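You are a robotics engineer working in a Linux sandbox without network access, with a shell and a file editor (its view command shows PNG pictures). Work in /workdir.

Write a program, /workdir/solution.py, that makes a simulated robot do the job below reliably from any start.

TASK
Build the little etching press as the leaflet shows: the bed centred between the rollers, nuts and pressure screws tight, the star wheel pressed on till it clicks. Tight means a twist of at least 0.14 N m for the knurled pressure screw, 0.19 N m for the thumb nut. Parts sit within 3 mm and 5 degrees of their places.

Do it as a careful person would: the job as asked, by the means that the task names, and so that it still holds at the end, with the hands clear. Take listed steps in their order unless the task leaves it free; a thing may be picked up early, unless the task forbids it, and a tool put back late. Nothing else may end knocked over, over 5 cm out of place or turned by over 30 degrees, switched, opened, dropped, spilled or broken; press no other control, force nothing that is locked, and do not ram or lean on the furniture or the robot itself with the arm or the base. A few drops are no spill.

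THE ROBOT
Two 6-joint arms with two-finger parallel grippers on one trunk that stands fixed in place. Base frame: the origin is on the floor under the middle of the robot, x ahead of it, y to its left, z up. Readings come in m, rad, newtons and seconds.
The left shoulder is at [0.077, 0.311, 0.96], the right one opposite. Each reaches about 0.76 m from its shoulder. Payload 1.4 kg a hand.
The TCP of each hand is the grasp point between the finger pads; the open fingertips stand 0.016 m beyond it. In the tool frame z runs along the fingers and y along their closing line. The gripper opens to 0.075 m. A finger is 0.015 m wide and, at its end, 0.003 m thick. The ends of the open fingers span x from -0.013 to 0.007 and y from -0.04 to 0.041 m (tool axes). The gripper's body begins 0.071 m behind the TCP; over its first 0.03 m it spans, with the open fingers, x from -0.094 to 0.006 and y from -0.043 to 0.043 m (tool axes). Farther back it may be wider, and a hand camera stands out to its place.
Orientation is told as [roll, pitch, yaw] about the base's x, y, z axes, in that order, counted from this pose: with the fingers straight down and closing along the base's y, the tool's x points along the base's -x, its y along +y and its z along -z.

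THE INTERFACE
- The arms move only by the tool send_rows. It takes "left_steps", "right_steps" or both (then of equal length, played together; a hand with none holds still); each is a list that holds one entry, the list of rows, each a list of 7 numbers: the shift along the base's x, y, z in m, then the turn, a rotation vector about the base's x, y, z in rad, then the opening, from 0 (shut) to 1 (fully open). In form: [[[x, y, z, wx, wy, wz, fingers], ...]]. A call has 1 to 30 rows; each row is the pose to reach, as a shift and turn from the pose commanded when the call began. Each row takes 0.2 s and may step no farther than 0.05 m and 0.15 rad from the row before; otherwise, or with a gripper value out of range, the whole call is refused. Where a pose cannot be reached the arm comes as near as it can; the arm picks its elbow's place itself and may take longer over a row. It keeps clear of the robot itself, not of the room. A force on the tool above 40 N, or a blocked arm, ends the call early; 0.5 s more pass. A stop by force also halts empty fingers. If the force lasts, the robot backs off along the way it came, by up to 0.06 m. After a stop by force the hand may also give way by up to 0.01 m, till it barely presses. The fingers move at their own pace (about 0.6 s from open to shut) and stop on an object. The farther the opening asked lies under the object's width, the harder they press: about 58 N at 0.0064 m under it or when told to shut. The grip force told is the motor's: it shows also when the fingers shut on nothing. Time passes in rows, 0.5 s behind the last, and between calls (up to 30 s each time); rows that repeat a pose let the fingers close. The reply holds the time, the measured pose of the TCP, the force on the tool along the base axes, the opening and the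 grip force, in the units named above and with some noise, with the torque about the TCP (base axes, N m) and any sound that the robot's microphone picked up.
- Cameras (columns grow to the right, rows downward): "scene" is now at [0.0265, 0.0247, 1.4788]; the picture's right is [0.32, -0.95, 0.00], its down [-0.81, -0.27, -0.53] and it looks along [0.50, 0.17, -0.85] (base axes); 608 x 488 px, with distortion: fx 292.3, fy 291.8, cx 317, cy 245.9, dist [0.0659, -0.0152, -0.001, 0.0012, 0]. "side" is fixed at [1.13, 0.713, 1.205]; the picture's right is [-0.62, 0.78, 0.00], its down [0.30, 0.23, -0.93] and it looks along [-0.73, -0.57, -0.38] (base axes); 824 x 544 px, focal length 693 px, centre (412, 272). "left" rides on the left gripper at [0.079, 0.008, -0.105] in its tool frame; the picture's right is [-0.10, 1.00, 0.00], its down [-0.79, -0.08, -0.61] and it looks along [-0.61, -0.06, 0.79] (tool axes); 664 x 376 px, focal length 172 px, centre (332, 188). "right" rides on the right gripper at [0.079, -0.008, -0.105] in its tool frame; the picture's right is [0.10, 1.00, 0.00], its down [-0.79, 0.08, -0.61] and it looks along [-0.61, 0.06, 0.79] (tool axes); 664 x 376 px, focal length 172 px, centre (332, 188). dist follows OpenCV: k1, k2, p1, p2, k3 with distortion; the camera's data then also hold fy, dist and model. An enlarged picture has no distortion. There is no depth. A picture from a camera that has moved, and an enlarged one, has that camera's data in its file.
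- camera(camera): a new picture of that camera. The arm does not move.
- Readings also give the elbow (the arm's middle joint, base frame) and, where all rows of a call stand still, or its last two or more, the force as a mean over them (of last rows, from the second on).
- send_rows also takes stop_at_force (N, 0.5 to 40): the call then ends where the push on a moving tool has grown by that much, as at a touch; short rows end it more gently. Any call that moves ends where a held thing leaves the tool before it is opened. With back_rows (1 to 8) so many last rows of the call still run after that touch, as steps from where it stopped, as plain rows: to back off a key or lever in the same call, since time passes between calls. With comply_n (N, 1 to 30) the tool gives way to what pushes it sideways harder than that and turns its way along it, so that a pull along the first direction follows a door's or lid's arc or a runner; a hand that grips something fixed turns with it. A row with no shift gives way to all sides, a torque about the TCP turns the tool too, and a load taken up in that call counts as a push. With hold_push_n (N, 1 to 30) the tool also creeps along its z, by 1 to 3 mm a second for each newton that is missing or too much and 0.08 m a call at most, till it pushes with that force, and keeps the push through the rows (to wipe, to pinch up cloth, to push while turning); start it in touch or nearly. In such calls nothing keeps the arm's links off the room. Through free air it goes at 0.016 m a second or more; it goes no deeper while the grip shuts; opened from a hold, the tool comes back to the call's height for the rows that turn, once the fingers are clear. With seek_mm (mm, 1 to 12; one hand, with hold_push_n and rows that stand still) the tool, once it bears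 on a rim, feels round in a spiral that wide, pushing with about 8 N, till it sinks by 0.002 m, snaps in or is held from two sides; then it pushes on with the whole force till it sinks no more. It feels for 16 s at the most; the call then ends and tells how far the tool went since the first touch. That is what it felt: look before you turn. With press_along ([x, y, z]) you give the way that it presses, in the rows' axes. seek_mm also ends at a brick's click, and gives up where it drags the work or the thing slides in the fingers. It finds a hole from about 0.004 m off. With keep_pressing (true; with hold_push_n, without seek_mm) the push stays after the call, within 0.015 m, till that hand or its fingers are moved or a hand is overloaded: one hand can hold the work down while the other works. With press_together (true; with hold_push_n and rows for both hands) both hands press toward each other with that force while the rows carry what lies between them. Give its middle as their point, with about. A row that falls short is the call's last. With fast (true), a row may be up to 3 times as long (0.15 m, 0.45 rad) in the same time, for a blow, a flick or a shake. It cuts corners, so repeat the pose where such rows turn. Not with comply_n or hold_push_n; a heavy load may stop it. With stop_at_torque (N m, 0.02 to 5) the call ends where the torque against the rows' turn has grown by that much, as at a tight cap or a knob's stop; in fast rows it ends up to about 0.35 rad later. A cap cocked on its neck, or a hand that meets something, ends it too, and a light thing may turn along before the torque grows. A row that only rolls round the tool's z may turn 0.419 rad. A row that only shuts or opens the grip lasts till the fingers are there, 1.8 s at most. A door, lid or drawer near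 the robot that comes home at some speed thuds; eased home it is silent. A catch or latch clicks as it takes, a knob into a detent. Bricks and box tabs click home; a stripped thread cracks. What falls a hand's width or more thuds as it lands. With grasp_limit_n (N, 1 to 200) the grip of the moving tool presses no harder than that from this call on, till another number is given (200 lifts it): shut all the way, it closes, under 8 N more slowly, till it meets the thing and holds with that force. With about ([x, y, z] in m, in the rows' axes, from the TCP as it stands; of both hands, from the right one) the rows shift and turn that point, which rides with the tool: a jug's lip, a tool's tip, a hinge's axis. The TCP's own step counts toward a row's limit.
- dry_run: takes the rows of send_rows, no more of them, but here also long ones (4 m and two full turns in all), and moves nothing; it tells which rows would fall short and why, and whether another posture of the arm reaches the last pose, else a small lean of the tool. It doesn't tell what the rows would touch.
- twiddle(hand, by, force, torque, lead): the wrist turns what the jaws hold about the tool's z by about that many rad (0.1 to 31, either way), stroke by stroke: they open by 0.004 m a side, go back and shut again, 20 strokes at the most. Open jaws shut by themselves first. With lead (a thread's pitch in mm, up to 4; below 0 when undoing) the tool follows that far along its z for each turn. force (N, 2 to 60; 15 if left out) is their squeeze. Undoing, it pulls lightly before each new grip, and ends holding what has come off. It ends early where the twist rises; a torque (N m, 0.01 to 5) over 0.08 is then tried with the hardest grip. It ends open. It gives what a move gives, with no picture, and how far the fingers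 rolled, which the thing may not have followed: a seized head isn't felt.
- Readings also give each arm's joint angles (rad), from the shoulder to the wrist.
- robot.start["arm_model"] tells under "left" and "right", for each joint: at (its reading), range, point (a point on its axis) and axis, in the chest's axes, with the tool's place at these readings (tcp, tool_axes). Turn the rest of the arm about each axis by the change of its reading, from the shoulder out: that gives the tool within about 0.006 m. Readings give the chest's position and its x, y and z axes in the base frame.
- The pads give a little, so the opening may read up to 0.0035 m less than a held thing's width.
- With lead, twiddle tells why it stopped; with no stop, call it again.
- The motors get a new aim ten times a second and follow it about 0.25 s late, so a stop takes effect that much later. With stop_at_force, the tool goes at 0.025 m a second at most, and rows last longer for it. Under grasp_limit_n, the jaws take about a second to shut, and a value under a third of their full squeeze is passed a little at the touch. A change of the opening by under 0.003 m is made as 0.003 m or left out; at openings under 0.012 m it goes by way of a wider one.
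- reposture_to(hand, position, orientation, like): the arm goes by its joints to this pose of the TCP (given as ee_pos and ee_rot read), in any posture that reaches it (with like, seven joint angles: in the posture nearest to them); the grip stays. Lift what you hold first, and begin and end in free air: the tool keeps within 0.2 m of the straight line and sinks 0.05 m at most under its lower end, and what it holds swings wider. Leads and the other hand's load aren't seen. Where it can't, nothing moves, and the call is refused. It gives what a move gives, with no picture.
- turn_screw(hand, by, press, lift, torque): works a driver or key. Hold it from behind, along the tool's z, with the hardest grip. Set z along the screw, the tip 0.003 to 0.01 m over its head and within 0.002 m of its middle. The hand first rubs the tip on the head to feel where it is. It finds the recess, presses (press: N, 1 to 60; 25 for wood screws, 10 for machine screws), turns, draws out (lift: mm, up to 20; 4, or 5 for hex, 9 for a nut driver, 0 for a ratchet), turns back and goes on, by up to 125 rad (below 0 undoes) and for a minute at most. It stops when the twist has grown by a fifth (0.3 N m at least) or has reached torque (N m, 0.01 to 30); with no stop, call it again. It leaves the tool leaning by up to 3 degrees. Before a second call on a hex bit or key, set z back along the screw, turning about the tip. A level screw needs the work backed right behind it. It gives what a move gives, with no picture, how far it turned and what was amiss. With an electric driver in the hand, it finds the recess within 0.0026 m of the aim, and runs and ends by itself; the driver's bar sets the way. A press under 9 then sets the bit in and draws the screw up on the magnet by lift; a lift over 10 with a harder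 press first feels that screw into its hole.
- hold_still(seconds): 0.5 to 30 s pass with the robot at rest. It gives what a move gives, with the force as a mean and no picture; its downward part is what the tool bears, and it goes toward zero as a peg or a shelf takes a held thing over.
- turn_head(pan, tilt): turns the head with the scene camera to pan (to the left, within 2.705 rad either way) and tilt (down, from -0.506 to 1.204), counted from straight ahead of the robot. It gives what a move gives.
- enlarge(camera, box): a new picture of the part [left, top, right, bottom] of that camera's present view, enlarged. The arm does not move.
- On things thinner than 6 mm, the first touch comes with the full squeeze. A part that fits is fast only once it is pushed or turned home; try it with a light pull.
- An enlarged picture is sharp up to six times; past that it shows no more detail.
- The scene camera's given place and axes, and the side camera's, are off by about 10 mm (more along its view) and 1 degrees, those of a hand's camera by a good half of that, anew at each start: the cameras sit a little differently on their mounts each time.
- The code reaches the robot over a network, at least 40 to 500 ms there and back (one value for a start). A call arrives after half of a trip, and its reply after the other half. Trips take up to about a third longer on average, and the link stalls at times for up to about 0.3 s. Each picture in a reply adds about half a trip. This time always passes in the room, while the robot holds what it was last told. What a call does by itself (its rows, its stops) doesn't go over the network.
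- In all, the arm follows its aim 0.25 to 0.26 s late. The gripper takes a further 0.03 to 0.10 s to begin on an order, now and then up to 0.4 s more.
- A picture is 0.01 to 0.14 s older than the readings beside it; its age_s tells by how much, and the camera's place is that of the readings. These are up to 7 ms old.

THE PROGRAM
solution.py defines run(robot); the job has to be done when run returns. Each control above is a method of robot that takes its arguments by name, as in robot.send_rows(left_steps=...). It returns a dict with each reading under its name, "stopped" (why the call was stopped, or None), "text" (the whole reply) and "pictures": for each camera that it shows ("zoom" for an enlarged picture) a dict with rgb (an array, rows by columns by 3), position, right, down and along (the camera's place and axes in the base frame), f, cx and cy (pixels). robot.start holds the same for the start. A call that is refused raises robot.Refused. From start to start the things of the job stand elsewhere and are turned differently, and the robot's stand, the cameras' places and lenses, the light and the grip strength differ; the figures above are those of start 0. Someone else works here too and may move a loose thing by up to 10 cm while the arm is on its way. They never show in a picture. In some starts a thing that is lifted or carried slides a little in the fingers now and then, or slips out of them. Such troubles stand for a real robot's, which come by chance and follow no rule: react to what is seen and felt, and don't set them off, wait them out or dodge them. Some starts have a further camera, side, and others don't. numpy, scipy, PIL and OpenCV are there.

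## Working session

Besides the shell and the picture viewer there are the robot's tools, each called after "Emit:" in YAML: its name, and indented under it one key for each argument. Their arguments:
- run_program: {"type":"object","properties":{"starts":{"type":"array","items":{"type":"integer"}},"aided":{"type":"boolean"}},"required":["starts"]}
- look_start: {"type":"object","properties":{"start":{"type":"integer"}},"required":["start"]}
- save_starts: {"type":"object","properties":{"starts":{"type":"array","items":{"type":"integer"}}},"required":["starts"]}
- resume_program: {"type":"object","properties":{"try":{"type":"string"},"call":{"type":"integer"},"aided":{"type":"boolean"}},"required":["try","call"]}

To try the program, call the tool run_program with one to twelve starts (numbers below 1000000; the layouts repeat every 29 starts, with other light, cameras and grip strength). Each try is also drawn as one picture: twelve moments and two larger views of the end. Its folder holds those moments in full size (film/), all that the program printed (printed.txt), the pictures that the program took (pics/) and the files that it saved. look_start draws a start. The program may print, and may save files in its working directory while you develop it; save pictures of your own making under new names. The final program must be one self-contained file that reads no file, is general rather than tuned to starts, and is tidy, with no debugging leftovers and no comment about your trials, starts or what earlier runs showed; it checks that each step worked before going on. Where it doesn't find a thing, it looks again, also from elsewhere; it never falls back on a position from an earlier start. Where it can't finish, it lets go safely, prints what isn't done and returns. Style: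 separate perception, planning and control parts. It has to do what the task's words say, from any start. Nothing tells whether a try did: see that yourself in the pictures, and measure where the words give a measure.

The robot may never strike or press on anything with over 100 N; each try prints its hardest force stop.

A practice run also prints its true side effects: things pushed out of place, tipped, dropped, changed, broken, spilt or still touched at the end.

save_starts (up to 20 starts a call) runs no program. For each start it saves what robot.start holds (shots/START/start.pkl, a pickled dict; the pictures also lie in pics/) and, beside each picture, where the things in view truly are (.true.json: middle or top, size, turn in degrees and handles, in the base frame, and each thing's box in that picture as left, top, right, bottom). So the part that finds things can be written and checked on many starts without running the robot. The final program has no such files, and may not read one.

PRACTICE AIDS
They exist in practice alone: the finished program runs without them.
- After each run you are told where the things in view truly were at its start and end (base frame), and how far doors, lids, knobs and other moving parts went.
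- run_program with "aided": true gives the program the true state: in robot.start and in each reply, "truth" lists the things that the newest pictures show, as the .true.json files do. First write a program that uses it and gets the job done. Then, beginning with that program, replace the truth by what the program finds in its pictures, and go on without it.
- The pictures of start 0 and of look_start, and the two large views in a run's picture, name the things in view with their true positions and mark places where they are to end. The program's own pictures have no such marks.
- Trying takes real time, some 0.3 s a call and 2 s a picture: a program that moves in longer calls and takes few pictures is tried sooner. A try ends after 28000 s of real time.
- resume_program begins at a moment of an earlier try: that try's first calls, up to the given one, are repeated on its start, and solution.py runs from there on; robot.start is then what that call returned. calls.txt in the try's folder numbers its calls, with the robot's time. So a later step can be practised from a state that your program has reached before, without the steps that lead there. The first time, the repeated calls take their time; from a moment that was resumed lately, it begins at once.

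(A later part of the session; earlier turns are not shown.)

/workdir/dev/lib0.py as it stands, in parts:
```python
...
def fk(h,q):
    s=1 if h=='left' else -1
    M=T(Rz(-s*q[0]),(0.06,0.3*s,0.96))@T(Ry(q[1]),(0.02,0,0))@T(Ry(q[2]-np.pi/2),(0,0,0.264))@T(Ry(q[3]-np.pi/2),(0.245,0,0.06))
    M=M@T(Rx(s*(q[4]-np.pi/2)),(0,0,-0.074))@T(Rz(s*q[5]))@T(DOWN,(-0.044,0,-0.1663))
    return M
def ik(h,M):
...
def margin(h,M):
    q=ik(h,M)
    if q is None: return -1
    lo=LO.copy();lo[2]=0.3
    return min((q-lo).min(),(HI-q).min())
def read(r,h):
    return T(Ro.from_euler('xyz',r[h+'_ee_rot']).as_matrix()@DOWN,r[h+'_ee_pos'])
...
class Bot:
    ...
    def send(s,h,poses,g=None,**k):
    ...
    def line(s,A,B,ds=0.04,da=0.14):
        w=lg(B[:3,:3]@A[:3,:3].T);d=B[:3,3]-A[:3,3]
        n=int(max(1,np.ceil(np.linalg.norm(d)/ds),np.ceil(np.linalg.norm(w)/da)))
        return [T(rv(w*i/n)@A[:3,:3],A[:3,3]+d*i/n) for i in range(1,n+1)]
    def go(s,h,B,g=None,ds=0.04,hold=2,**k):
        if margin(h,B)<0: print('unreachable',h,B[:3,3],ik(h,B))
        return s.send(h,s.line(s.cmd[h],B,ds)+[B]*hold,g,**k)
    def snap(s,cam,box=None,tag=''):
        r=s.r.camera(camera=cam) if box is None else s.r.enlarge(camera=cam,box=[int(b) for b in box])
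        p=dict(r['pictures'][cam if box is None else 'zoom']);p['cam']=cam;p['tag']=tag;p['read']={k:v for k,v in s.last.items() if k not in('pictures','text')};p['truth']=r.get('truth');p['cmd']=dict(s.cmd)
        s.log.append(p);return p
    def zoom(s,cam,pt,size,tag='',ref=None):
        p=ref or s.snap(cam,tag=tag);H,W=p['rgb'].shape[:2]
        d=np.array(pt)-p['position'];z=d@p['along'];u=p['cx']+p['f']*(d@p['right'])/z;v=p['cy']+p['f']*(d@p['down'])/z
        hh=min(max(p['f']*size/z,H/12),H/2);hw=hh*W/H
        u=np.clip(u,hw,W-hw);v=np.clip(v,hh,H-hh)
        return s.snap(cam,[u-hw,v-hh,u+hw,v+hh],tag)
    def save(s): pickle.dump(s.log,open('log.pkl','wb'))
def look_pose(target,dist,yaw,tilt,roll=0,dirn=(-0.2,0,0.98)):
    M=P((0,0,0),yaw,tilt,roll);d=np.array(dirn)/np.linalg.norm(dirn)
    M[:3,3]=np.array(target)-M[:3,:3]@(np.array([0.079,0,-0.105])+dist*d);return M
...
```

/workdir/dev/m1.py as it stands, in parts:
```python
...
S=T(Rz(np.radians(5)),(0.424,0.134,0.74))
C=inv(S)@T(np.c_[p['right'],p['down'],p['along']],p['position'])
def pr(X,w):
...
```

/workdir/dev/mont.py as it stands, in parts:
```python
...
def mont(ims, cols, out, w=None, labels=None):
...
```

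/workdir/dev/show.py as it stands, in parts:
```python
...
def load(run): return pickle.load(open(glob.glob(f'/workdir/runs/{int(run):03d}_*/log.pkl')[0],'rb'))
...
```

View /workdir/dev/v/a.png

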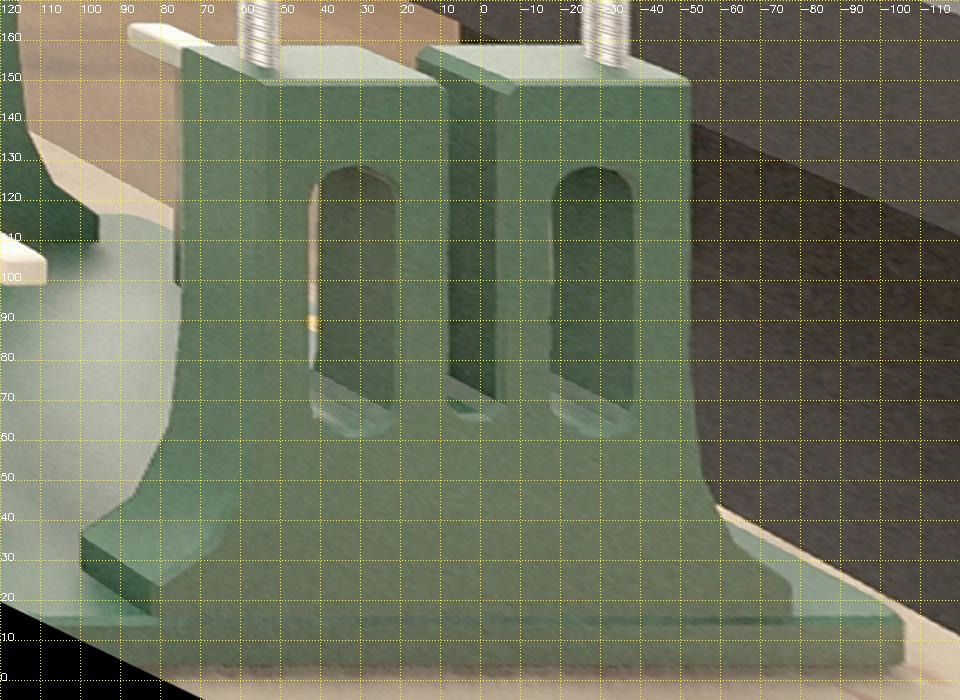

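```bash
cd /workdir; cat > src/a_geometry.py <<'E'
# ======================================================================================
# Geometry: rigid transforms and the kinematics of the arms
# ======================================================================================
HANDS = ("left", "right")
EX, EY, EZ = np.eye(3)
FINGERS_DOWN = np.diag([-1.0, 1.0, -1.0])
DEG = math.pi / 180


def unit(v):
    return np.asarray(v, float) / (np.linalg.norm(v) + 1e-12)


def norm(v):
    return float(np.linalg.norm(v))


def wrap(angle, period=2 * math.pi):
    return (angle + period / 2) % period - period / 2


def rot(vector):
    return cv2.Rodrigues(np.array(vector, float))[0]


def rotvec(matrix):
    return Rotation.from_matrix(matrix[:3, :3]).as_rotvec()


def rot_x(a):
    c, s = math.cos(a), math.sin(a)
    return np.array([[1, 0, 0], [0, c, -s], [0, s, c]])


def rot_y(a):
    c, s = math.cos(a), math.sin(a)
    return np.array([[c, 0, s], [0, 1, 0], [-s, 0, c]])


def rot_z(a):
    c, s = math.cos(a), math.sin(a)
    return np.array([[c, -s, 0], [s, c, 0], [0, 0, 1]])


def pose(rotation=None, position=(0, 0, 0)):
    m = np.eye(4)
    if rotation is not None:
        m[:3, :3] = rotation
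    m[:3, 3] = position
    return m


def shift(x=0.0, y=0.0, z=0.0):
    return pose(None, (x, y, z))


def moved(m, vector):
    return pose(m[:3, :3], m[:3, 3] + vector)


def flat_pose(x, y, z, yaw):
    return pose(rot_z(yaw), (x, y, z))


def yaw_of(m):
    return math.atan2(m[1, 0], m[0, 0])


def inverse(m):
    return pose(m[:3, :3].T, -m[:3, :3].T @ m[:3, 3])


def apply(m, points):
    return np.asarray(points, float) @ m[:3, :3].T + m[:3, 3]


def twist_pose(x):
    """The pose made of a shift x[:3] and a rotation vector x[3:]."""
    return pose(rot(x[3:6]), x[:3])


def pose_twist(m):
    return np.r_[m[:3, 3], rotvec(m)]


def turned_about(m, point, vector):
    r = rot(vector)
    return pose(r @ m[:3, :3], point + r @ (m[:3, 3] - point))


def angle_between(a, b):
    return math.acos(float(np.clip(unit(a) @ unit(b), -1, 1)))


def turn_onto(a, b):
    """The shortest rotation vector that takes the direction a to b."""
    return unit(np.cross(a, b)) * angle_between(a, b)


JOINT_LOW = np.array([-2.58, -1.536, 0.035, -1.536, 0.035, -2.059])
JOINT_HIGH = np.array([3.02, 2.059, 3.054, 1.536, 3.107, 2.059])
UPPER_ARM, FOREARM, WRIST_DROP = 0.264, (0.245, 0.06), 0.074
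TOOL_OFFSET, TOOL_LENGTH = 0.044, 0.1663
STRAIGHT_ELBOW = math.atan2(FOREARM[1], FOREARM[0])


def side_of(hand):
    return 1 if hand == "left" else -1


def shoulder_of(hand):
    return np.array([0.06, 0.3 * side_of(hand), 0.96])


def link_poses(hand, q):
    """Frames of the six joints, from the shoulder out, and of the tool."""
    s, h = side_of(hand), math.pi / 2
    steps = (pose(rot_z(-s * q[0]), shoulder_of(hand)), pose(rot_y(q[1]), (0.02, 0, 0)),
             pose(rot_y(q[2] - h), (0, 0, UPPER_ARM)), pose(rot_y(q[3] - h), (FOREARM[0], 0, FOREARM[1])),
             pose(rot_x(s * (q[4] - h)), (0, 0, -WRIST_DROP)), pose(rot_z(s * q[5])),
             pose(FINGERS_DOWN, (-TOOL_OFFSET, 0, -TOOL_LENGTH)))
    return list(itertools.accumulate(steps, np.matmul))


def tool_pose(hand, q):
    return link_poses(hand, q)[-1]


def joint_angles(hand, m):
    """Inverse kinematics with the elbow up; None beyond the arm's length."""
    s = side_of(hand)
    wrist = m[:3, 3] - TOOL_OFFSET * m[:3, 0] - TOOL_LENGTH * m[:3, 2] - shoulder_of(hand)
    bearing = math.atan2(wrist[1], wrist[0])
    local = rot_z(-bearing) @ m[:3, :3] @ FINGERS_DOWN
    pitch = math.atan2(local[0, 2], local[2, 2])
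    lean = -math.asin(max(-1.0, min(1.0, local[1, 2])))
    roll = yaw_of(rot_x(-lean) @ rot_y(-pitch) @ local)
    r = math.hypot(wrist[0], wrist[1]) - 0.02 + WRIST_DROP * math.sin(pitch)
    z = wrist[2] + WRIST_DROP * math.cos(pitch)
    fore = math.hypot(*FOREARM)
    cosine = (r * r + z * z - UPPER_ARM ** 2 - fore ** 2) / (2 * UPPER_ARM * fore)
    if abs(cosine) > 1:
        return None
    bend = math.acos(cosine)
    q2 = math.atan2(r, z) - math.atan2(fore * math.sin(bend), UPPER_ARM + fore * cosine)
    q3 = bend + STRAIGHT_ELBOW
    return np.array([-s * bearing, q2, q3, wrap(pitch - q2 - q3 + math.pi), s * lean + math.pi / 2, s * roll])
E
cat > src/_head.py <<'E'
"""Builds the little etching press: rollers, bed, bearing blocks, bridges, nuts, screws, star wheel."""
import itertools
import math

import cv2
import numpy as np
from scipy.optimize import least_squares
from scipy.spatial.transform import Rotation
E
cat > src/b_mesh.py <<'E'
# ======================================================================================
# Perception: solid shapes as meshes
# ======================================================================================
class Mesh:
    """Triangles, to tell what hides what, and edges with the normals of their two faces."""
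    FIELDS = ("corners", "normals", "signs", "ends", "sides", "sharp")

    def __init__(self, *arrays):
        self.corners, self.normals, self.signs, self.ends, self.sides, self.sharp = arrays

    def at(self, m):
        r = m[:3, :3].T
        return Mesh(apply(m, self.corners), self.normals @ r, self.signs, apply(m, self.ends),
                    self.sides @ r, self.sharp)

    def without_edges(self):
        return Mesh(self.corners, self.normals, self.signs, self.ends[:0], self.sides[:0], self.sharp[:0])


def join(*meshes):
    return Mesh(*(np.concatenate([getattr(m, f) for m in meshes]) for f in Mesh.FIELDS))


def loft(rings, hole=False, crease=35):
    """The solid (or hole) through counter-clockwise rings of points, listed from the bottom up."""
    rings = np.asarray(rings, float)
    after = np.roll(rings, -1, axis=1)
    a, b, c, d = rings[:-1], after[:-1], after[1:], rings[1:]
    walls = np.cross(c - a, d - b)
    walls /= np.linalg.norm(walls, axis=2, keepdims=True) + 1e-15
    if hole:
        walls = -walls
    count = rings.shape[1]
    corners = [np.stack([a, b, c], 2).reshape(-1, 3, 3), np.stack([a, c, d], 2).reshape(-1, 3, 3)]
    normals = [walls.reshape(-1, 3)] * 2
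    signs = [np.ones(2 * len(normals[0]))]
    caps = []
    for k, way in ((0, -1), (-1, 1)):
        centre = np.tile(rings[k].mean(0), (count, 1))
        fan = np.cross(rings[k] - centre, after[k] - centre)
        up = unit(fan.sum(0))
        caps.append(np.tile(way * up, (1, count, 1)))
        corners.append(np.stack([centre, rings[k], after[k]], 1))
        normals.append(caps[-1][0])
        signs.append(np.sign(fan @ up) * (-1 if hole else 1))
    faces = np.concatenate([caps[0], walls, caps[1]])
    ends = np.concatenate([np.stack([rings, after], 2), np.stack([a, d], 2)]).reshape(-1, 2, 3)
    sides = np.concatenate([np.stack([faces[:-1], faces[1:]], 2),
                            np.stack([np.roll(walls, 1, axis=1), walls], 2)]).reshape(-1, 2, 3)
    sharp = (sides[:, 0] * sides[:, 1]).sum(1) < math.cos(crease * DEG)
    return Mesh(np.concatenate(corners), np.concatenate(normals), np.concatenate(signs), ends, sides, sharp)


def inset(outline, by):
    outline = np.asarray(outline, float)
    along = np.roll(outline, -1, axis=0) - outline
    inward = np.c_[-along[:, 1], along[:, 0]] / np.linalg.norm(along, axis=1, keepdims=True)
    before = np.roll(inward, 1, axis=0)
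    return outline + by * (inward + before) / (1 + (inward * before).sum(1, keepdims=True))


def prism(outline, low, high, bevel=0.0, hole=False):
    """A counter-clockwise outline drawn out along z, with bevelled rims. Sizes are in mm."""
    by = -bevel if hole else bevel
    layers = [(by, low), (0, low + bevel), (0, high - bevel), (by, high)] if bevel else [(0, low), (0, high)]
    return loft([np.c_[inset(outline, i), np.full(len(outline), z)] / 1000 for i, z in layers], hole)


def arc(x, y, radius, first, last, steps):
    angles = np.linspace(first, last, steps + 1) * DEG
    return [(x + radius * math.cos(a), y + radius * math.sin(a)) for a in angles]


def rectangle(half_x, half_y, radius=0.0, steps=3):
    signs = ((1, 1), (-1, 1), (-1, -1), (1, -1))
    if not radius:
        return [(i * half_x, j * half_y) for i, j in signs]
    return [p for k, (i, j) in enumerate(signs)
            for p in arc(i * (half_x - radius), j * (half_y - radius), radius, 90 * k, 90 * k + 90, steps)]


def lathe(profile, sides=24, hole=False):
    """The (radius, z) profile turned about z. Sizes are in mm."""
    angles = np.arange(sides) * 2 * math.pi / sides
    grow = 2 / (1 + math.cos(math.pi / sides))
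    return loft([np.c_[grow * r * np.cos(angles), grow * r * np.sin(angles), np.full(sides, z)] / 1000
                 for r, z in profile], hole)


def ball(radius):
    return lathe([(radius * math.cos(a), radius * math.sin(a)) for a in np.linspace(-80, 80, 8) * DEG], 14)


def mm(x=0.0, y=0.0, z=0.0):
    return shift(x / 1000, y / 1000, z / 1000)


Z_TO_Y = pose(rot_x(-math.pi / 2))
Z_TO_X = pose(rot_y(math.pi / 2))
UPRIGHT = pose(rot_x(math.pi / 2))
HALF_TURN = pose(rot_z(math.pi))
E
cat > src/d_edges.py <<'E'
# ======================================================================================
# Perception: pictures, and fitting a mesh to the edges in them
# ======================================================================================
class View:
    """A picture without distortion and the pose that its camera is said to have."""

    def __init__(self, picture):
        self.rgb = np.ascontiguousarray(picture["rgb"])
        self.f, self.centre = float(picture["f"]), np.array([picture["cx"], picture["cy"]], float) - 0.5
        axes = np.column_stack([picture["right"], picture["down"], picture["along"]])
        self.told = pose(Rotation.from_matrix(axes).as_matrix(), picture["position"])
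        self.size = np.array(self.rgb.shape[1::-1])
        self._tones = {}

    def tones(self, blur):
        """The picture on a scale that gives dark and light parts a like contrast."""
        if blur not in self._tones:
            smooth = cv2.GaussianBlur(self.rgb.astype(np.float32), (0, 0), blur)
            self._tones[blur] = np.log(smooth + 30)
        return self._tones[blur]

    def project(self, points):
        return points[..., :2] / np.maximum(points[..., 2:], 1e-3) * self.f + self.centre

    def rays(self, pixels):
        xy = (np.asarray(pixels, float) - self.centre) / self.f
        return np.concatenate([xy, np.ones(xy.shape[:-1] + (1,))], -1)

    def holds(self, pixels, border=0):
        return ((pixels >= border) & (pixels <= self.size - 1 - border)).all(-1)


def hidden(points, mesh, slack=0.0008):
    """Which points lie behind the mesh; both are given in the camera's frame."""
    front = ((mesh.normals * mesh.corners[:, 0]).sum(1) < 0) & (mesh.corners[:, :, 2].max(1) > 0.005)
    a, b, c = mesh.corners[front].transpose(1, 0, 2)
    volume = (np.cross(a, b) * c).sum(1)
    solid = np.abs(volume) > 1e-14
    a, b, c, volume, signs = a[solid], b[solid], c[solid], volume[solid, None], mesh.signs[front][solid]
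    nearer = (points * (1 - slack / np.linalg.norm(points, axis=1, keepdims=True)) + [3e-6, 2e-6, 0])
    nearer = nearer.astype(np.float32)
    u, v, w = (nearer @ (np.cross(p, q) / volume).astype(np.float32).T for p, q in ((b, c), (c, a), (a, b)))
    return ((u > 0) & (v > 0) & (w > 0) & (u + v + w > 1)) @ signs.astype(np.float32) > 0.5


class Outline:
    """Points on the visible edges of a mesh at a pose in the camera's frame."""

    def __init__(self, view, mesh, placed, screen=None, most=500):
        local = mesh.at(placed)
        sight = local.ends.mean(1)
        facing = -(local.sides * sight[:, None]).sum(2) / np.linalg.norm(sight, axis=1, keepdims=True)
        rim = (facing[:, 0] > 0) != (facing[:, 1] > 0)
        shown = np.flatnonzero((rim | (mesh.sharp & (facing.min(1) > 0))) & (local.ends[:, :, 2].min(1) > 0.02))
        pixels = view.project(local.ends[shown])
        lengths = np.minimum(np.linalg.norm(pixels[:, 1] - pixels[:, 0], axis=1), 1500)
        run = np.r_[0, np.cumsum(lengths)]
        solid = local if screen is None else join(local, screen)
        spacing = max(3.0, run[-1] / (6 * most))
        marks = np.arange(spacing / 2, run[-1], spacing)
        k = np.searchsorted(run, marks, side="right") - 1
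        share = ((marks - run[k]) / lengths[k])[:, None]
        ends = mesh.ends[shown[k]]
        points = ends[:, 0] + share * (ends[:, 1] - ends[:, 0])
        seen = apply(placed, points)
        keep = np.flatnonzero(view.holds(view.project(seen), 4))
        keep = keep[::max(1, len(keep) // (2 * most))]
        keep = keep[~hidden(seen[keep], solid)]
        along = (pixels[k, 1] - pixels[k, 0])[keep] / lengths[k][keep, None]
        self.points, self.across = points[keep], np.c_[-along[:, 1], along[:, 0]]
        self.edge, self.share, self.rim = shown[k][keep], share[keep], rim[shown[k]][keep]
        self.pixels = view.project(seen[keep])

    def __len__(self):
        return len(self.points)


EDGE_FAINT, EDGE_CLEAR = 0.012, 0.06


def edge_profiles(view, pixels, across, span, blur):
    """The strength of the colour change along each point's normal, at offsets -span .. span."""
    offsets = np.arange(-span - 1, span + 2, dtype=np.float32)
    grid = pixels[:, None] + across[:, None] * offsets[:, None]
    along = np.c_[across[:, 1], -across[:, 0]][:, None]
    colours = sum(cv2.remap(view.tones(blur), (grid + s * along).astype(np.float32), None, cv2.INTER_LINEAR,
                            borderMode=cv2.BORDER_REPLICATE) for s in (-1.5, 0, 1.5)) / 3
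    return np.linalg.norm(colours[:, 2:] - colours[:, :-2], axis=2) / 2


def nearest_edges(view, pixels, across, reach):
    """For each point the offset of the likeliest edge about reach pixels around it, and its clearness."""
    span = int(2.5 * reach + 2)
    strength = edge_profiles(view, pixels, across, span, 0.9 if reach < 5 else 1.4)
    before, here, after = strength[:, :-2], strength[:, 1:-1], strength[:, 2:]
    peak = (here >= before) & (here > after) & (here > EDGE_FAINT)
    offsets = np.arange(-span + 1, span) + 0.5 * (before - after) / np.minimum(before - 2 * here + after, -1e-6)
    clearness = peak * here / (here + EDGE_CLEAR)
    best = (clearness * np.exp(-0.5 * (np.clip(offsets, -span, span) / reach) ** 2)).argmax(1)
    rows = np.arange(len(best))
    return np.clip(offsets[rows, best], -span, span), clearness[rows, best]


class Fit:
    """A pose in the camera's frame, how well the picture bears it out, and how firmly it is fixed."""

    def __init__(self, placed, score=0.0, count=0, information=None):
        self.placed, self.score, self.count, self.information = placed, score, count, information


def refine(view, mesh, placed, screen=None, reaches=(6, 3, 2, 1.5), prior=None, most=500):
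    """Draws the pose to the picture's edges. prior is a pose and the information (6 x 6) about it."""
    centre, belief = prior or (placed, np.diag(1 / np.array([0.03] * 3 + [0.3] * 3) ** 2))
    for reach in reaches:
        outline = Outline(view, mesh, placed, screen, most)
        if len(outline) < 12:
            return Fit(placed)
        offsets, clearness = nearest_edges(view, outline.pixels, outline.across, reach)
        goal = (outline.pixels * outline.across).sum(1) + offsets
        noise = max(0.4 * reach, 0.6) * math.sqrt(max(len(outline) / 40, 1))
        for _ in range(3):
            seen = apply(placed, outline.points)
            miss = goal - (view.project(seen) * outline.across).sum(1)
            slope = np.c_[outline.across, -(outline.across * seen[:, :2]).sum(1) / seen[:, 2]]
            slope = (slope * view.f / seen[:, 2:]) @ placed[:3, :3]
            jacobian = np.c_[slope, np.cross(outline.points, slope)]
            weighted = jacobian.T * (clearness / (1 + (miss / (0.6 * reach)) ** 2) / noise ** 2)
            information = weighted @ jacobian
            pull = weighted @ miss + belief @ pose_twist(inverse(placed) @ centre)
            placed = placed @ twist_pose(np.linalg.solve(information + belief, pull))
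    agreement = np.minimum(clearness / 0.35, 1) * np.exp(-0.5 * (miss / 1.0) ** 2)
    return Fit(placed, float(agreement.mean()), len(outline), information)


def oriented_edges(view, step):
    """Eight maps, shrunk by step, of how clear an edge of each direction is at each place."""
    key = ("oriented", step)
    if key not in view._tones:
        tones = view.tones(max(0.9, 0.45 * step))[::step, ::step]
        dx, dy = (cv2.Sobel(tones, -1, i, 1 - i, ksize=3) / 8 for i in (1, 0))
        xx, xy, yy = (dx * dx).sum(2), (dx * dy).sum(2), (dy * dy).sum(2)
        strength, direction = np.sqrt(xx + yy), 0.5 * np.arctan2(2 * xy, xx - yy)
        clearness = strength ** 2 / (strength ** 2 + EDGE_CLEAR ** 2)
        view._tones[key] = np.stack([clearness * (np.cos(direction - k * math.pi / 8) ** 6 - 0.2)
                                     for k in range(8)])
    return view._tones[key]


def slide(view, mesh, placed, radius, screen=None):
    """The best sideways shift of a pose, within radius pixels, and its score."""
    outline = Outline(view, mesh, placed, screen, 120)
    if len(outline) < 12:
        return placed, -1.0
    extent = np.ptp(outline.pixels, axis=0).max()
    step = int(np.clip(extent / 70, 1, 4))
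    span = int(radius / step) + 1
    maps = np.pad(oriented_edges(view, step), ((0, 0), (span, span + 1), (span, span + 1)))
    bins = np.round(np.arctan2(outline.across[:, 1], outline.across[:, 0]) * 8 / math.pi).astype(int) % 8
    cells = np.round(outline.pixels / step).astype(int)
    total = sum(maps[k, v:v + 2 * span + 1, u:u + 2 * span + 1] for k, (u, v) in zip(bins, cells)) / len(outline)
    v, u = np.unravel_index(total.argmax(), total.shape)
    middle = outline.pixels.mean(0)
    before, after = view.rays([middle, middle + step * np.array([u - span, v - span])])
    return pose(rot(turn_onto(before, after))) @ placed, float(total.max())


def search(view, mesh, guesses, radius, screen=None, prior=None, tries=3):
    """The best fit from several guesses, each of which may be radius metres off sideways.

    prior, if given, makes a prior for refine from a pose."""
    slid = sorted((slide(view, mesh, g, radius * view.f / g[2, 3], screen) for g in guesses), key=lambda s: -s[1])
    fits = [refine(view, mesh, placed, screen, (6, 4, 3, 2, 1.5, 1.5), prior and prior(placed))
            for placed, _ in slid[:tries]]
    return max(fits, key=lambda fit: fit.score)
E
cat > dev/shapes_p.py <<'E'
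from core import *
def stand(P):
    g=lambda k:P[k]
    right=[(g('f0'),g('bz')),(g('f0'),g('fz0')),(g('f1'),g('fz1')),(g('f2'),g('fz2')),(g('fw'),g('fz3')),(g('fw'),g('top')),(g('sl')+g('ch'),g('top')),(g('sl'),g('top')-g('ch'))]
    right+=arc(0,g('sz'),g('sl'),0,-60,2)
    outline=right+[(0,g('sz')-g('sl'))]+[(-x,z) for x,z in right[::-1]]
    t=g('ft')
    win=arc(g('wx'),g('wz1'),g('wr'),0,180,5)+arc(g('wx'),g('wz0'),g('wr'),180,360,5)
    w=prism(win,-t,t,g('bv'),hole=True)
    frame=join(prism(outline,-t,t,g('bv')),w,w.at(mm(-2*g('wx')))).at(UPRIGHT)
    r=g('sr')
    stud=lathe([(r,g('top')),(r,g('st')-1),(r-1,g('st'))],12)
    rail=prism(rectangle(g('rw'),g('rl'),1.5,1),g('rz0'),g('rz1'),g('rb')).at(mm(g('rx')))
    post=lathe([(g('pr'),g('bz')),(g('pr'),g('rz0'))],12)
    half=join(frame.at(mm(0,g('fy'))),stud.at(mm(g('sx'),g('fy'))),stud.at(mm(-g('sx'),g('fy'))),rail,post.at(mm(g('rx'),g('py'))),post.at(mm(g('rx'),-g('py'))))
    return join(half,half.at(HALF_TURN),prism(rectangle(g('bl'),g('bw'),g('br')),g('bz0'),g('bz'),g('bb')))
STAND=dict(f0=80,bz=15,fz0=23,f1=66,fz1=32,f2=57,fz2=50,fw=54,fz3=78,top=150,sl=6.5,ch=3,sz=71.5,ft=7,wx=30,wz1=118,wz0=71,wr=10,bv=1,fy=59,sr=3,st=170,rw=6,rl=50,rz0=78,rz1=86,rb=1,rx=84,pr=5,sx=44,py=34,bl=112,bw=66,br=8,bz0=3,bb=1.2)
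E
cat > dev/core.py <<'E'
import glob as _g
for _f in ['_head']+sorted(__import__('os').path.basename(f)[:-3] for f in _g.glob('/workdir/src/[a-z]_*.py')):
    exec(compile(open(f'/workdir/src/{_f}.py').read(),f'/workdir/src/{_f}.py','exec'))
def draw(view,mesh,placed,screen=None,im=None,col=(0,255,255),scale=1):
    if im is None: im=cv2.resize(view.rgb[...,::-1],None,fx=scale,fy=scale,interpolation=cv2.INTER_CUBIC)
    scale=im.shape[1]/view.size[0]
    o=Outline(view,mesh,placed,screen,1500)
    for u,v in (o.pixels+.5)*scale-.5: cv2.circle(im,(int(u*16),int(v*16)),8,col,-1,cv2.LINE_AA,4)
    return im
E
cat > dev/pfit.py <<'E'
from core import *
from scipy.sparse import lil_matrix
def pfit(fn,P,views,poses,fixed=(),iters=(3,3,2,2,1.5,1.5),screens=None,sig=2.0):
    P=dict(P);keys=[k for k in P if k not in fixed];P0=dict(P);poses=list(poses)
    for reach in iters:
        mesh=fn(P);pert=[fn({**P,k:P[k]+0.05}) for k in keys]
        n=len(keys);H=np.zeros((n+6*len(views),)*2);g=np.zeros(len(H));sc=[]
        for i,v in enumerate(views):
            scr=screens[i] if screens else None
            f=refine(v,mesh,poses[i],scr,(reach,),most=1200);poses[i]=f.placed;sc.append(round(f.score,2))
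            o=Outline(v,mesh,poses[i],scr,1200);off,cl=nearest_edges(v,o.pixels,o.across,reach)
            seen=apply(poses[i],o.points);sl=np.c_[o.across,-(o.across*seen[:,:2]).sum(1)/seen[:,2]];sl=(sl*v.f/seen[:,2:])@poses[i][:3,:3]
            J=[((m.ends[o.edge,0]+o.share*(m.ends[o.edge,1]-m.ends[o.edge,0])-o.points)*sl).sum(1)/0.05 for m in pert]
            J=np.c_[np.array(J).T,sl,np.cross(o.points,sl)];w=cl/(1+(off/(0.6*reach))**2)/4
            idx=np.r_[:n,n+6*i:n+6*i+6];H[np.ix_(idx,idx)]+=(J.T*w)@J;g[idx]+=(J.T*w)@off
        H[range(n),range(n)]+=1/sig**2;g[:n]+=np.array([P0[k]-P[k] for k in keys])/sig**2
        H[range(n,len(H)),range(n,len(H))]+=100
        d=np.linalg.solve(H,g);sd=np.sqrt(np.diag(np.linalg.inv(H)))
        for j,k in enumerate(keys): P[k]+=d[j]
        for i in range(len(views)): poses[i]=poses[i]@twist_pose(d[n+6*i:n+6*i+6])
    print(sc);print(', '.join(f"{k}={P[k]:.2f}"+(f"(~{sd[j]:.1f})" if sd[j]>.25 else '') for j,k in enumerate(keys)))
    return P,poses
E
cat > dev/m2.py <<'E'
from shapes_p import *; from pfit import pfit; from show import load; from mont import mont; import time
L=load(5);S=flat_pose(0.424,0.134,0.74,5*DEG);mesh=stand(STAND);print(len(mesh.signs),len(mesh.ends))
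I=[0,1,2,9,12,15,18,21,24];V=[View(L[i]) for i in I];ps=[]
for i,v in zip(I,V):
    t=time.time();g=inverse(v.told)@S
    G=[g@pose(None,(0,0,.1))@pose(rot(w))@pose(None,(0,0,-.1)) for w in [np.zeros(3)]+[s*0.06*e for s in(1,-1) for e in np.eye(3)]]
    f=search(v,mesh,G,0.025);ps.append(f.placed)
    e=inverse(v.told)@S@inverse(f.placed)
    print(i,round(f.score,2),f.count,round(time.time()-t,2),(pose_twist(e)*[1e3,1e3,1e3,57.3,57.3,57.3]).round(1))
P,ps=pfit(stand,STAND,V,ps,fixed=('fy','st'),iters=(4,4,3,3,2,2,2,1.5,1.5,1.5))
mesh=stand(P)
mont([draw(V[i],mesh,ps[i]) for i in (0,2,5,6)],2,'v/a.png')
E
cd dev; python3 m2.py
```

```text
1488 1266
0 0.63 1107 0.19 [ 1.3 -2.7  1.3 -0.3 -0.4  0.2]
1 0.59 836 0.14 [ 1.2 -2.8  1.9 -0.3 -0.4  0.3]
2 0.58 1049 0.22 [ 0.3 -3.   0.8 -0.3 -0.3  0.3]
9 0.64 779 0.1 [ -8.6 -11.2  -8.   -4.   -0.4  -2.9]
12 0.53 772 0.11 [-14.8  -1.5  -6.   -1.5   0.4  -3.9]
15 0.67 835 0.13 [-9.  -7.5 -4.2 -4.7  2.2  2.3]
18 0.64 1056 0.15 [-6.8 -2.7 -1.4 -0.1  3.3  5.3]
21 0.54 1000 0.18 [-2.1 -8.7  3.4 -3.5  2.1  1.1]
24 0.63 890 0.17 [  1.7 -13.6  -9.3  -3.7  -2.5  -1.9]
[0.79, 0.81, 0.75, 0.82, 0.67, 0.82, 0.78, 0.8, 0.79]
f0=79.90, bz=14.54, fz0=23.55, f1=65.85(~0.4), fz1=33.66(~0.5), f2=57.15, fz2=50.90(~0.6), fw=53.94, fz3=79.01(~1.1), top=149.67, sl=6.36, ch=2.99, sz=71.27, ft=6.97, wx=30.04, wz1=117.40, wz0=71.52, wr=11.18, bv=0.92, sr=2.89, rw=6.03, rl=46.27, rz0=82.41, rz1=88.90, rb=0.04, rx=84.07, pr=4.68, sx=44.05, py=34.05, bl=112.20, bw=66.11, br=6.73(~0.5), bz0=2.53, bb=1.09
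```

View /workdir/dev/v/a.png

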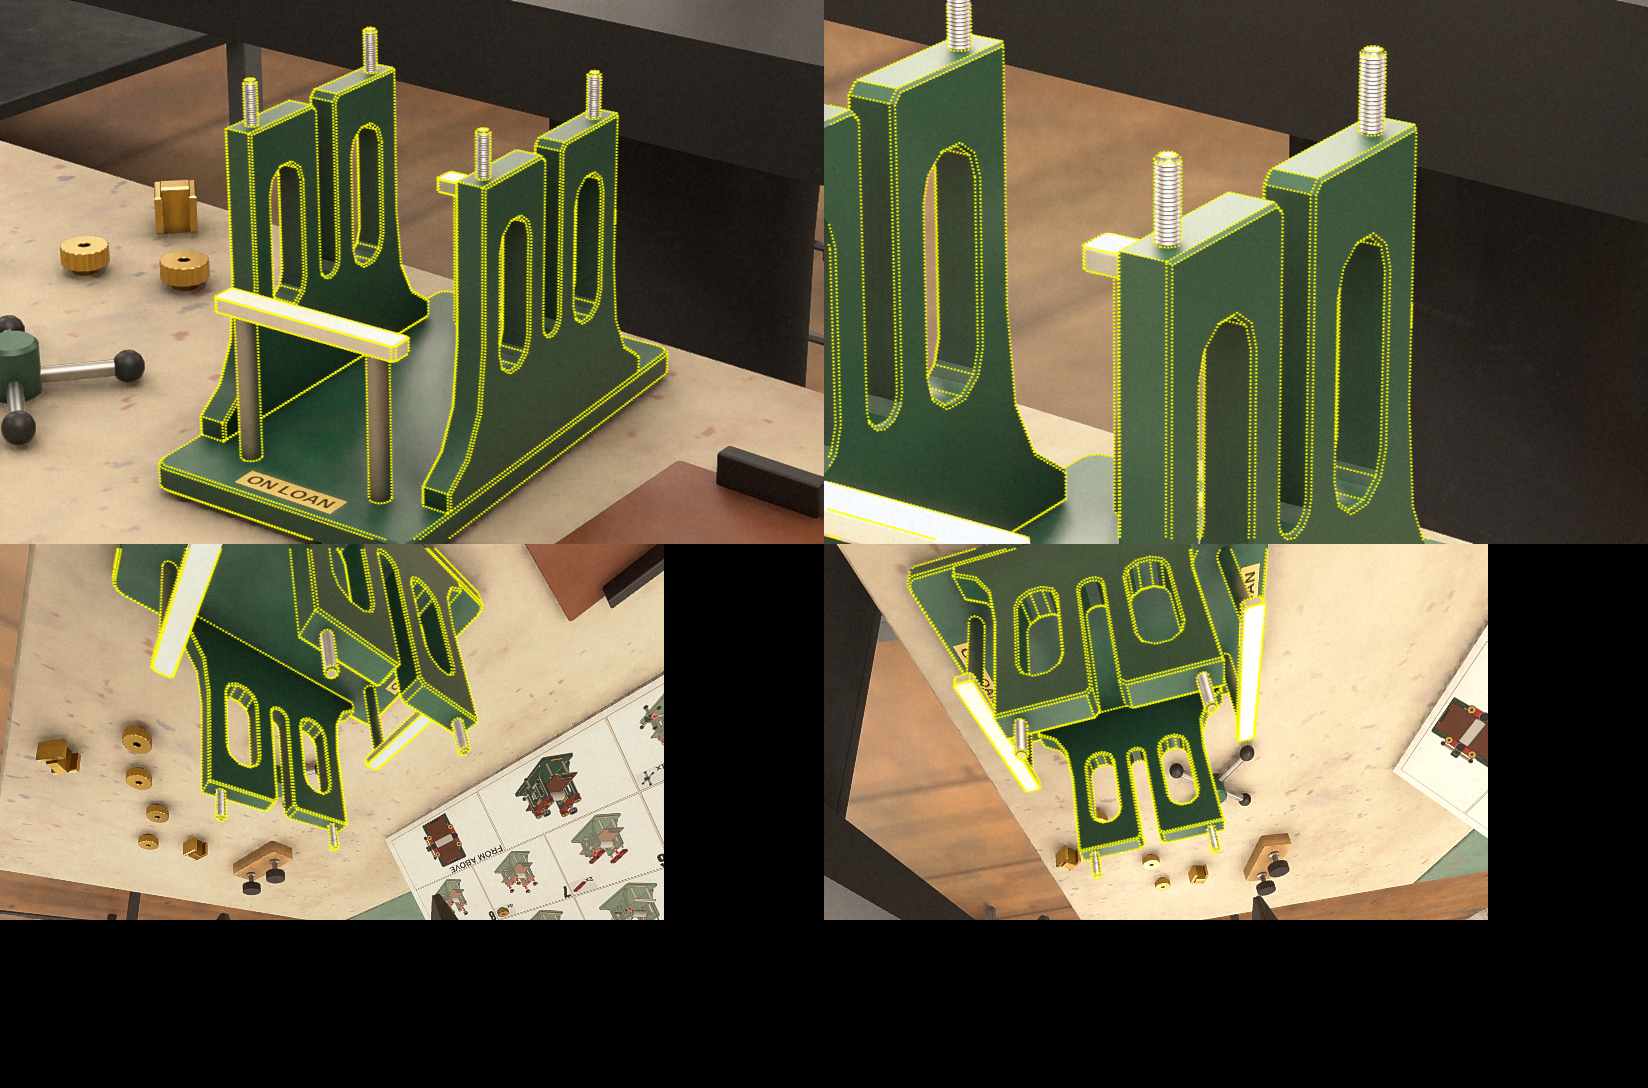

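```bash
cd /workdir
cat > solution.py <<'E'
import sys; sys.path.insert(0,'/workdir/dev')
from lib0 import *
def run(robot):
    b=Bot(robot);rng=np.random.default_rng(0)
    t=[t for t in b.truth if t['name']=='press stand'][0];S=np.array(t['centre'][:2]+[0.84])
    for h in ('left','right'):
        s=1 if h=='left' else -1
        b.go(h,P((0.28,0.42*s,0.99),0,10))
    for h in ('left','right'):
        s=1 if h=='left' else -1
        n=0
        b.snap(h,[200,150,464,300],'fingers')
        while n<36:
            M=look_pose(S,rng.uniform(.22,.36),-s*rng.uniform(-50,110),rng.uniform(-5,55),rng.uniform(-25,25),dirn=(rng.uniform(-.45,-.15),rng.uniform(-.4,.4),1))
            if M[2,3]<0.955 or margin(h,M)<0.08 or (M@[0.079,0,-0.105,1])[2]<0.97: continue
            if min(margin(h,X) for X in b.line(b.cmd[h],M))<0.02: continue
            n+=1
            b.go(h,M); p=b.snap(h,tag='full'); b.zoom(h,S,0.13,'stand',ref=p)
            if n%6==0:
                for sg in (1,-1):
                    q=ik(h,M);b.go(h,fk(h,q+sg*0.05*np.array([1,-.3,-.3,1,1,1])),hold=0);b.go(h,M);p=b.snap(h,tag='full');b.zoom(h,S,0.13,'again',ref=p)
        b.go(h,P((0.28,0.42*s,0.99),0,10))
    h='left'
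    b.go(h,P((0.35,0.40,0.9),0,20))
    for amp,n in ((0.03,8),(0.03,14),(0.05,14),(0.02,10)):
        for k in range(3):
            M=b.cmd[h].copy();q=ik(h,M)
            b.go(h,fk(h,q+rng.choice([-1,1],6)*0.04),hold=0);b.go(h,M);e0=ik(h,b.pose(h))-q;p0=b.pose(h)[:3,3]-M[:3,3]
            a=amp*np.array([.6,.6,-.7,1,1,1])
            b.send(h,[fk(h,q+a*(1-i/n)*(-1)**i) for i in range(n) for _ in range(2)]+[M,M])
            print(amp,n,(e0*1e3).round(0),(p0*1e3).round(1),((ik(h,b.pose(h))-q)*1e3).round(0),((b.pose(h)[:3,3]-M[:3,3])*1e3).round(1))
    b.save()
E
```

```text
(no output)
```

Emit:
run_program:
  starts: [0,10]
  aided: true

```text
start 0: the program ran to its end; ended at 429 s after 355 calls; force stops 0; side effects: none; picture: runs/006_start0/film.png
truly, at the start (base frame, m): press stand middle [0.424, 0.134, 0.825], turned 95.0 degrees; long drive roller middle [0.345, 0.425, 0.765], turned 6.0 degrees; short pressure roller middle [0.422, 0.432, 0.765], turned 167.0 degrees; press bed middle [0.495, 0.295, 0.751], turned -90.0 degrees; bearing block middle [0.317, -0.131, 0.754], turned -45.0 degrees; bridge middle [0.649, 0.407, 0.748], turned -15.0 degrees; bearing block middle [0.497, -0.239, 0.754], turned -16.0 degrees; bridge middle [0.523, 0.562, 0.748], turned 83.0 degrees; knurled pressure screw middle [0.611, -0.204, 0.768], turned -98.0 degrees; thumb nut middle [0.388, -0.128, 0.747], turned -110.0 degrees; thumb nut middle [0.37, -0.072, 0.747], turned -68.0 degrees; knurled pressure screw middle [0.603, -0.263, 0.768], turned -98.0 degrees; thumb nut middle [0.426, -0.184, 0.747], turned -81.0 degrees; thumb nut middle [0.439, -0.259, 0.747], turned -118.0 degrees; star wheel middle [0.511, -0.046, 0.754], turned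 -39.0 degrees; roller cradle middle [0.384, 0.435, 0.747], turned -94.0 degrees
truly, at the end (base frame, m): press stand middle [0.424, 0.134, 0.825], turned 95.0 degrees; long drive roller middle [0.345, 0.425, 0.765], turned 6.0 degrees; short pressure roller middle [0.422, 0.432, 0.765], turned 167.0 degrees; press bed middle [0.495, 0.295, 0.751], turned -90.0 degrees; bearing block middle [0.317, -0.131, 0.754], turned -45.0 degrees; bridge middle [0.649, 0.407, 0.748], turned -15.0 degrees; bearing block middle [0.497, -0.239, 0.754], turned -16.0 degrees; bridge middle [0.523, 0.562, 0.748], turned 83.0 degrees; knurled pressure screw middle [0.611, -0.204, 0.768], turned -98.0 degrees; thumb nut middle [0.388, -0.128, 0.747], turned -110.0 degrees; thumb nut middle [0.37, -0.072, 0.747], turned -68.0 degrees; knurled pressure screw middle [0.603, -0.263, 0.768], turned -98.0 degrees; thumb nut middle [0.426, -0.184, 0.747], turned -81.0 degrees; thumb nut middle [0.439, -0.259, 0.747], turned -118.0 degrees; star wheel middle [0.511, -0.046, 0.754], turned -39.0 degrees; roller cradle middle [0.384, 0.435, 0.747], turned -94.0 degrees
0.03 8 [ -4. -10. -13.  12.  -8. -12.] [1.6 0.8 5.8] [ 0.  6.  2.  3.  1. -3.] [-1.6 -0.4 -2.3]
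0.03 8 [  6.  22. -16.  16.  -8. -12.] [ 1.  -2.4 -2.4] [ 2. -1.  5.  1.  2. -1.] [-1.5 -0.8 -1.1]
0.03 8 [  5.  18. -14. -11. -10. -12.] [ 6.8 -0.4 -0.7] [-1.  1. -1.  2.  0. -1.] [-0.3  0.3 -0.2]
0.03 14 [ -5.  -8.  16.  13. -12.  13.] [-7.1 -3.6 -2.5] [1. 3. 0. 3. 3. 2.] [-1.1 -0.1 -1. ]
0.03 14 [ -6. -12. -10. -12.  -9.   6.] [6.2 2.6 6.8] [ 3. -1.  9.  2.  4.  0.] [-2.9 -1.5 -2.2]
0.03 14 [  2.  -9.  18.  13. -12. -16.] [-7.  -4.7 -2.6] [-2.  4.  3.  4. -0. -1.] [-2.2 -0.3 -2. ]
0.05 14 [-6. -8. 11. 18. -9. 10.] [-7.  -2.5 -1.4] [ 1. -0.  4. -2.  4.  2.] [-0.9  0.  -1. ]
0.05 14 [  7.  -4.  13. -16.  -9. -10.] [ 0.9 -3.2 -1.8] [ 1.  4. -3.  3.  3. -1.] [-0.2  0.2 -0.4]
0.05 14 [ 10.  -6. -21.  -8.  12.  14.] [8.9 1.4 8.1] [ 1.  1.  7. -5.  1.  0.] [-1.  -0.4 -1.9]
0.02 10 [  8. -14.  20. -15.  13.  12.] [-1.9 -1.6 -1.1] [-0. -4.  7.  4.  3.  1.] [-3.  -0.5 -0.9]
0.02 10 [  7.  18. -14.  13.  -8.  -9.] [ 1.2 -2.8 -1.9] [ 1.  8. -6.  5.  3. -0.] [ 0.2  0.3 -0.8]
0.02 10 [ -8.  11.  19. -13.   7.  10.] [-5.   1.7 -8. ] [1. 4. 5. 1. 3. 3.] [-2.  -0.6 -2.5]

start 10: the program ran to its end; ended at 482 s after 355 calls; force stops 0; side effects: none; picture: runs/006_start10/film.png
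truly, at the start (base frame, m): press stand middle [0.404, 0.039, 0.825], turned -98.0 degrees; long drive roller middle [0.293, 0.355, 0.765], turned -2.0 degrees; short pressure roller middle [0.37, 0.35, 0.765], turned 159.0 degrees; press bed middle [0.408, 0.192, 0.751], turned -92.0 degrees; bearing block middle [0.387, -0.415, 0.754], turned -73.0 degrees; bridge middle [0.642, 0.142, 0.748], turned -13.0 degrees; bearing block middle [0.611, -0.005, 0.754], turned 133.0 degrees; bridge middle [0.514, 0.362, 0.748], turned 113.0 degrees; knurled pressure screw middle [0.496, -0.293, 0.768], turned -99.0 degrees; thumb nut middle [0.262, -0.143, 0.747], turned -110.0 degrees; thumb nut middle [0.369, -0.284, 0.747], turned -92.0 degrees; knurled pressure screw middle [0.487, -0.352, 0.768], turned -99.0 degrees; thumb nut middle [0.292, -0.296, 0.747], turned -98.0 degrees; thumb nut middle [0.378, -0.365, 0.747], turned -62.0 degrees; star wheel middle [0.423, -0.146, 0.754], turned -50.0 degrees; roller cradle middle [0.333, 0.359, 0.747], turned -102.0 degrees
truly, at the end (base frame, m): press stand middle [0.404, 0.039, 0.825], turned -98.0 degrees; long drive roller middle [0.293, 0.355, 0.765], turned -2.0 degrees; short pressure roller middle [0.37, 0.35, 0.765], turned 159.0 degrees; press bed middle [0.408, 0.192, 0.751], turned -92.0 degrees; bearing block middle [0.387, -0.415, 0.754], turned -73.0 degrees; bridge middle [0.642, 0.142, 0.748], turned -13.0 degrees; bearing block middle [0.611, -0.005, 0.754], turned 133.0 degrees; bridge middle [0.514, 0.362, 0.748], turned 113.0 degrees; knurled pressure screw middle [0.496, -0.293, 0.768], turned -99.0 degrees; thumb nut middle [0.262, -0.143, 0.747], turned -110.0 degrees; thumb nut middle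 [0.369, -0.284, 0.747], turned -92.0 degrees; knurled pressure screw middle [0.487, -0.352, 0.768], turned -99.0 degrees; thumb nut middle [0.292, -0.296, 0.747], turned -98.0 degrees; thumb nut middle [0.378, -0.365, 0.747], turned -62.0 degrees; star wheel middle [0.423, -0.146, 0.754], turned -50.0 degrees; roller cradle middle [0.333, 0.359, 0.747], turned -102.0 degrees
0.03 8 [  8. -12.  23.   3.  14.  -7.] [-6.8 -2.3 -2.9] [ 3.  2. -0.  2.  3. -1.] [-0.3 -0.5 -0.5]
0.03 8 [  2.  15.  19.  15. -13.   8.] [-9.3 -6.9 -9.8] [ 2.  3.  3. -2.  4.  2.] [-0.6 -0.3 -1.7]
0.03 8 [ 8. 24.  5. -3. -6. 11.] [-1.1 -4.6 -7.9] [ 1.  6. -5.  1.  4.  2.] [ 0.8  0.6 -0.4]
0.03 14 [ -3. -14.  18.  13.  -7.  13.] [-7.5 -3.5 -1.5] [2. 2. 2. 0. 5. 3.] [-0.8 -0.1 -1. ]
0.03 14 [  6. -13.  17.  -4.  -9.  10.] [-2.4 -4.8 -0.8] [ 0.  2.  3. -1.  1. -1.] [-0.8 -0.1 -1.3]
0.03 14 [  8.  18. -17.  22.  -7.  11.] [ 0.4 -4.1 -1.2] [ 3.  3.  1. -1.  5.  5.] [-0.3 -0.5 -1.2]
0.05 14 [  8.  13. -11.  12.  -9. -12.] [ 1.1 -3.2 -1.1] [ 2.  1.  2. -1.  2.  4.] [-0.4 -0.7 -0.9]
0.05 14 [  2.  20. -18.  -7.  12. -12.] [ 5.4  3.8 -0.7] [ 1. -0.  3.  1.  1.  0.] [-0.9 -0.4 -0.6]
0.05 14 [ 10.  16.  22. -15.  16.  16.] [ -4.3  -2.6 -10.2] [ 2.  3.  5. -1.  4. -2.] [-1.3 -0.5 -2. ]
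0.02 10 [ -6. -11.  17.  -7.  11.  11.] [-4.1  1.9 -1.2] [ 2. -5.  9.  0.  5.  3.] [-2.5 -0.9 -0.9]
0.02 10 [ -1.  17. -14.  -9.  13.  16.] [ 4.6  3.7 -0.7] [ 3.  7. -4.  0.  2.  3.] [ 1.1 -0.4 -0.7]
0.02 10 [  8.  14.  -9. -13.  18.  11.] [ 4.8  1.7 -1.1] [ 1.  9. -5. -1.  2.  0.] [ 1.   0.4 -1.3]
```

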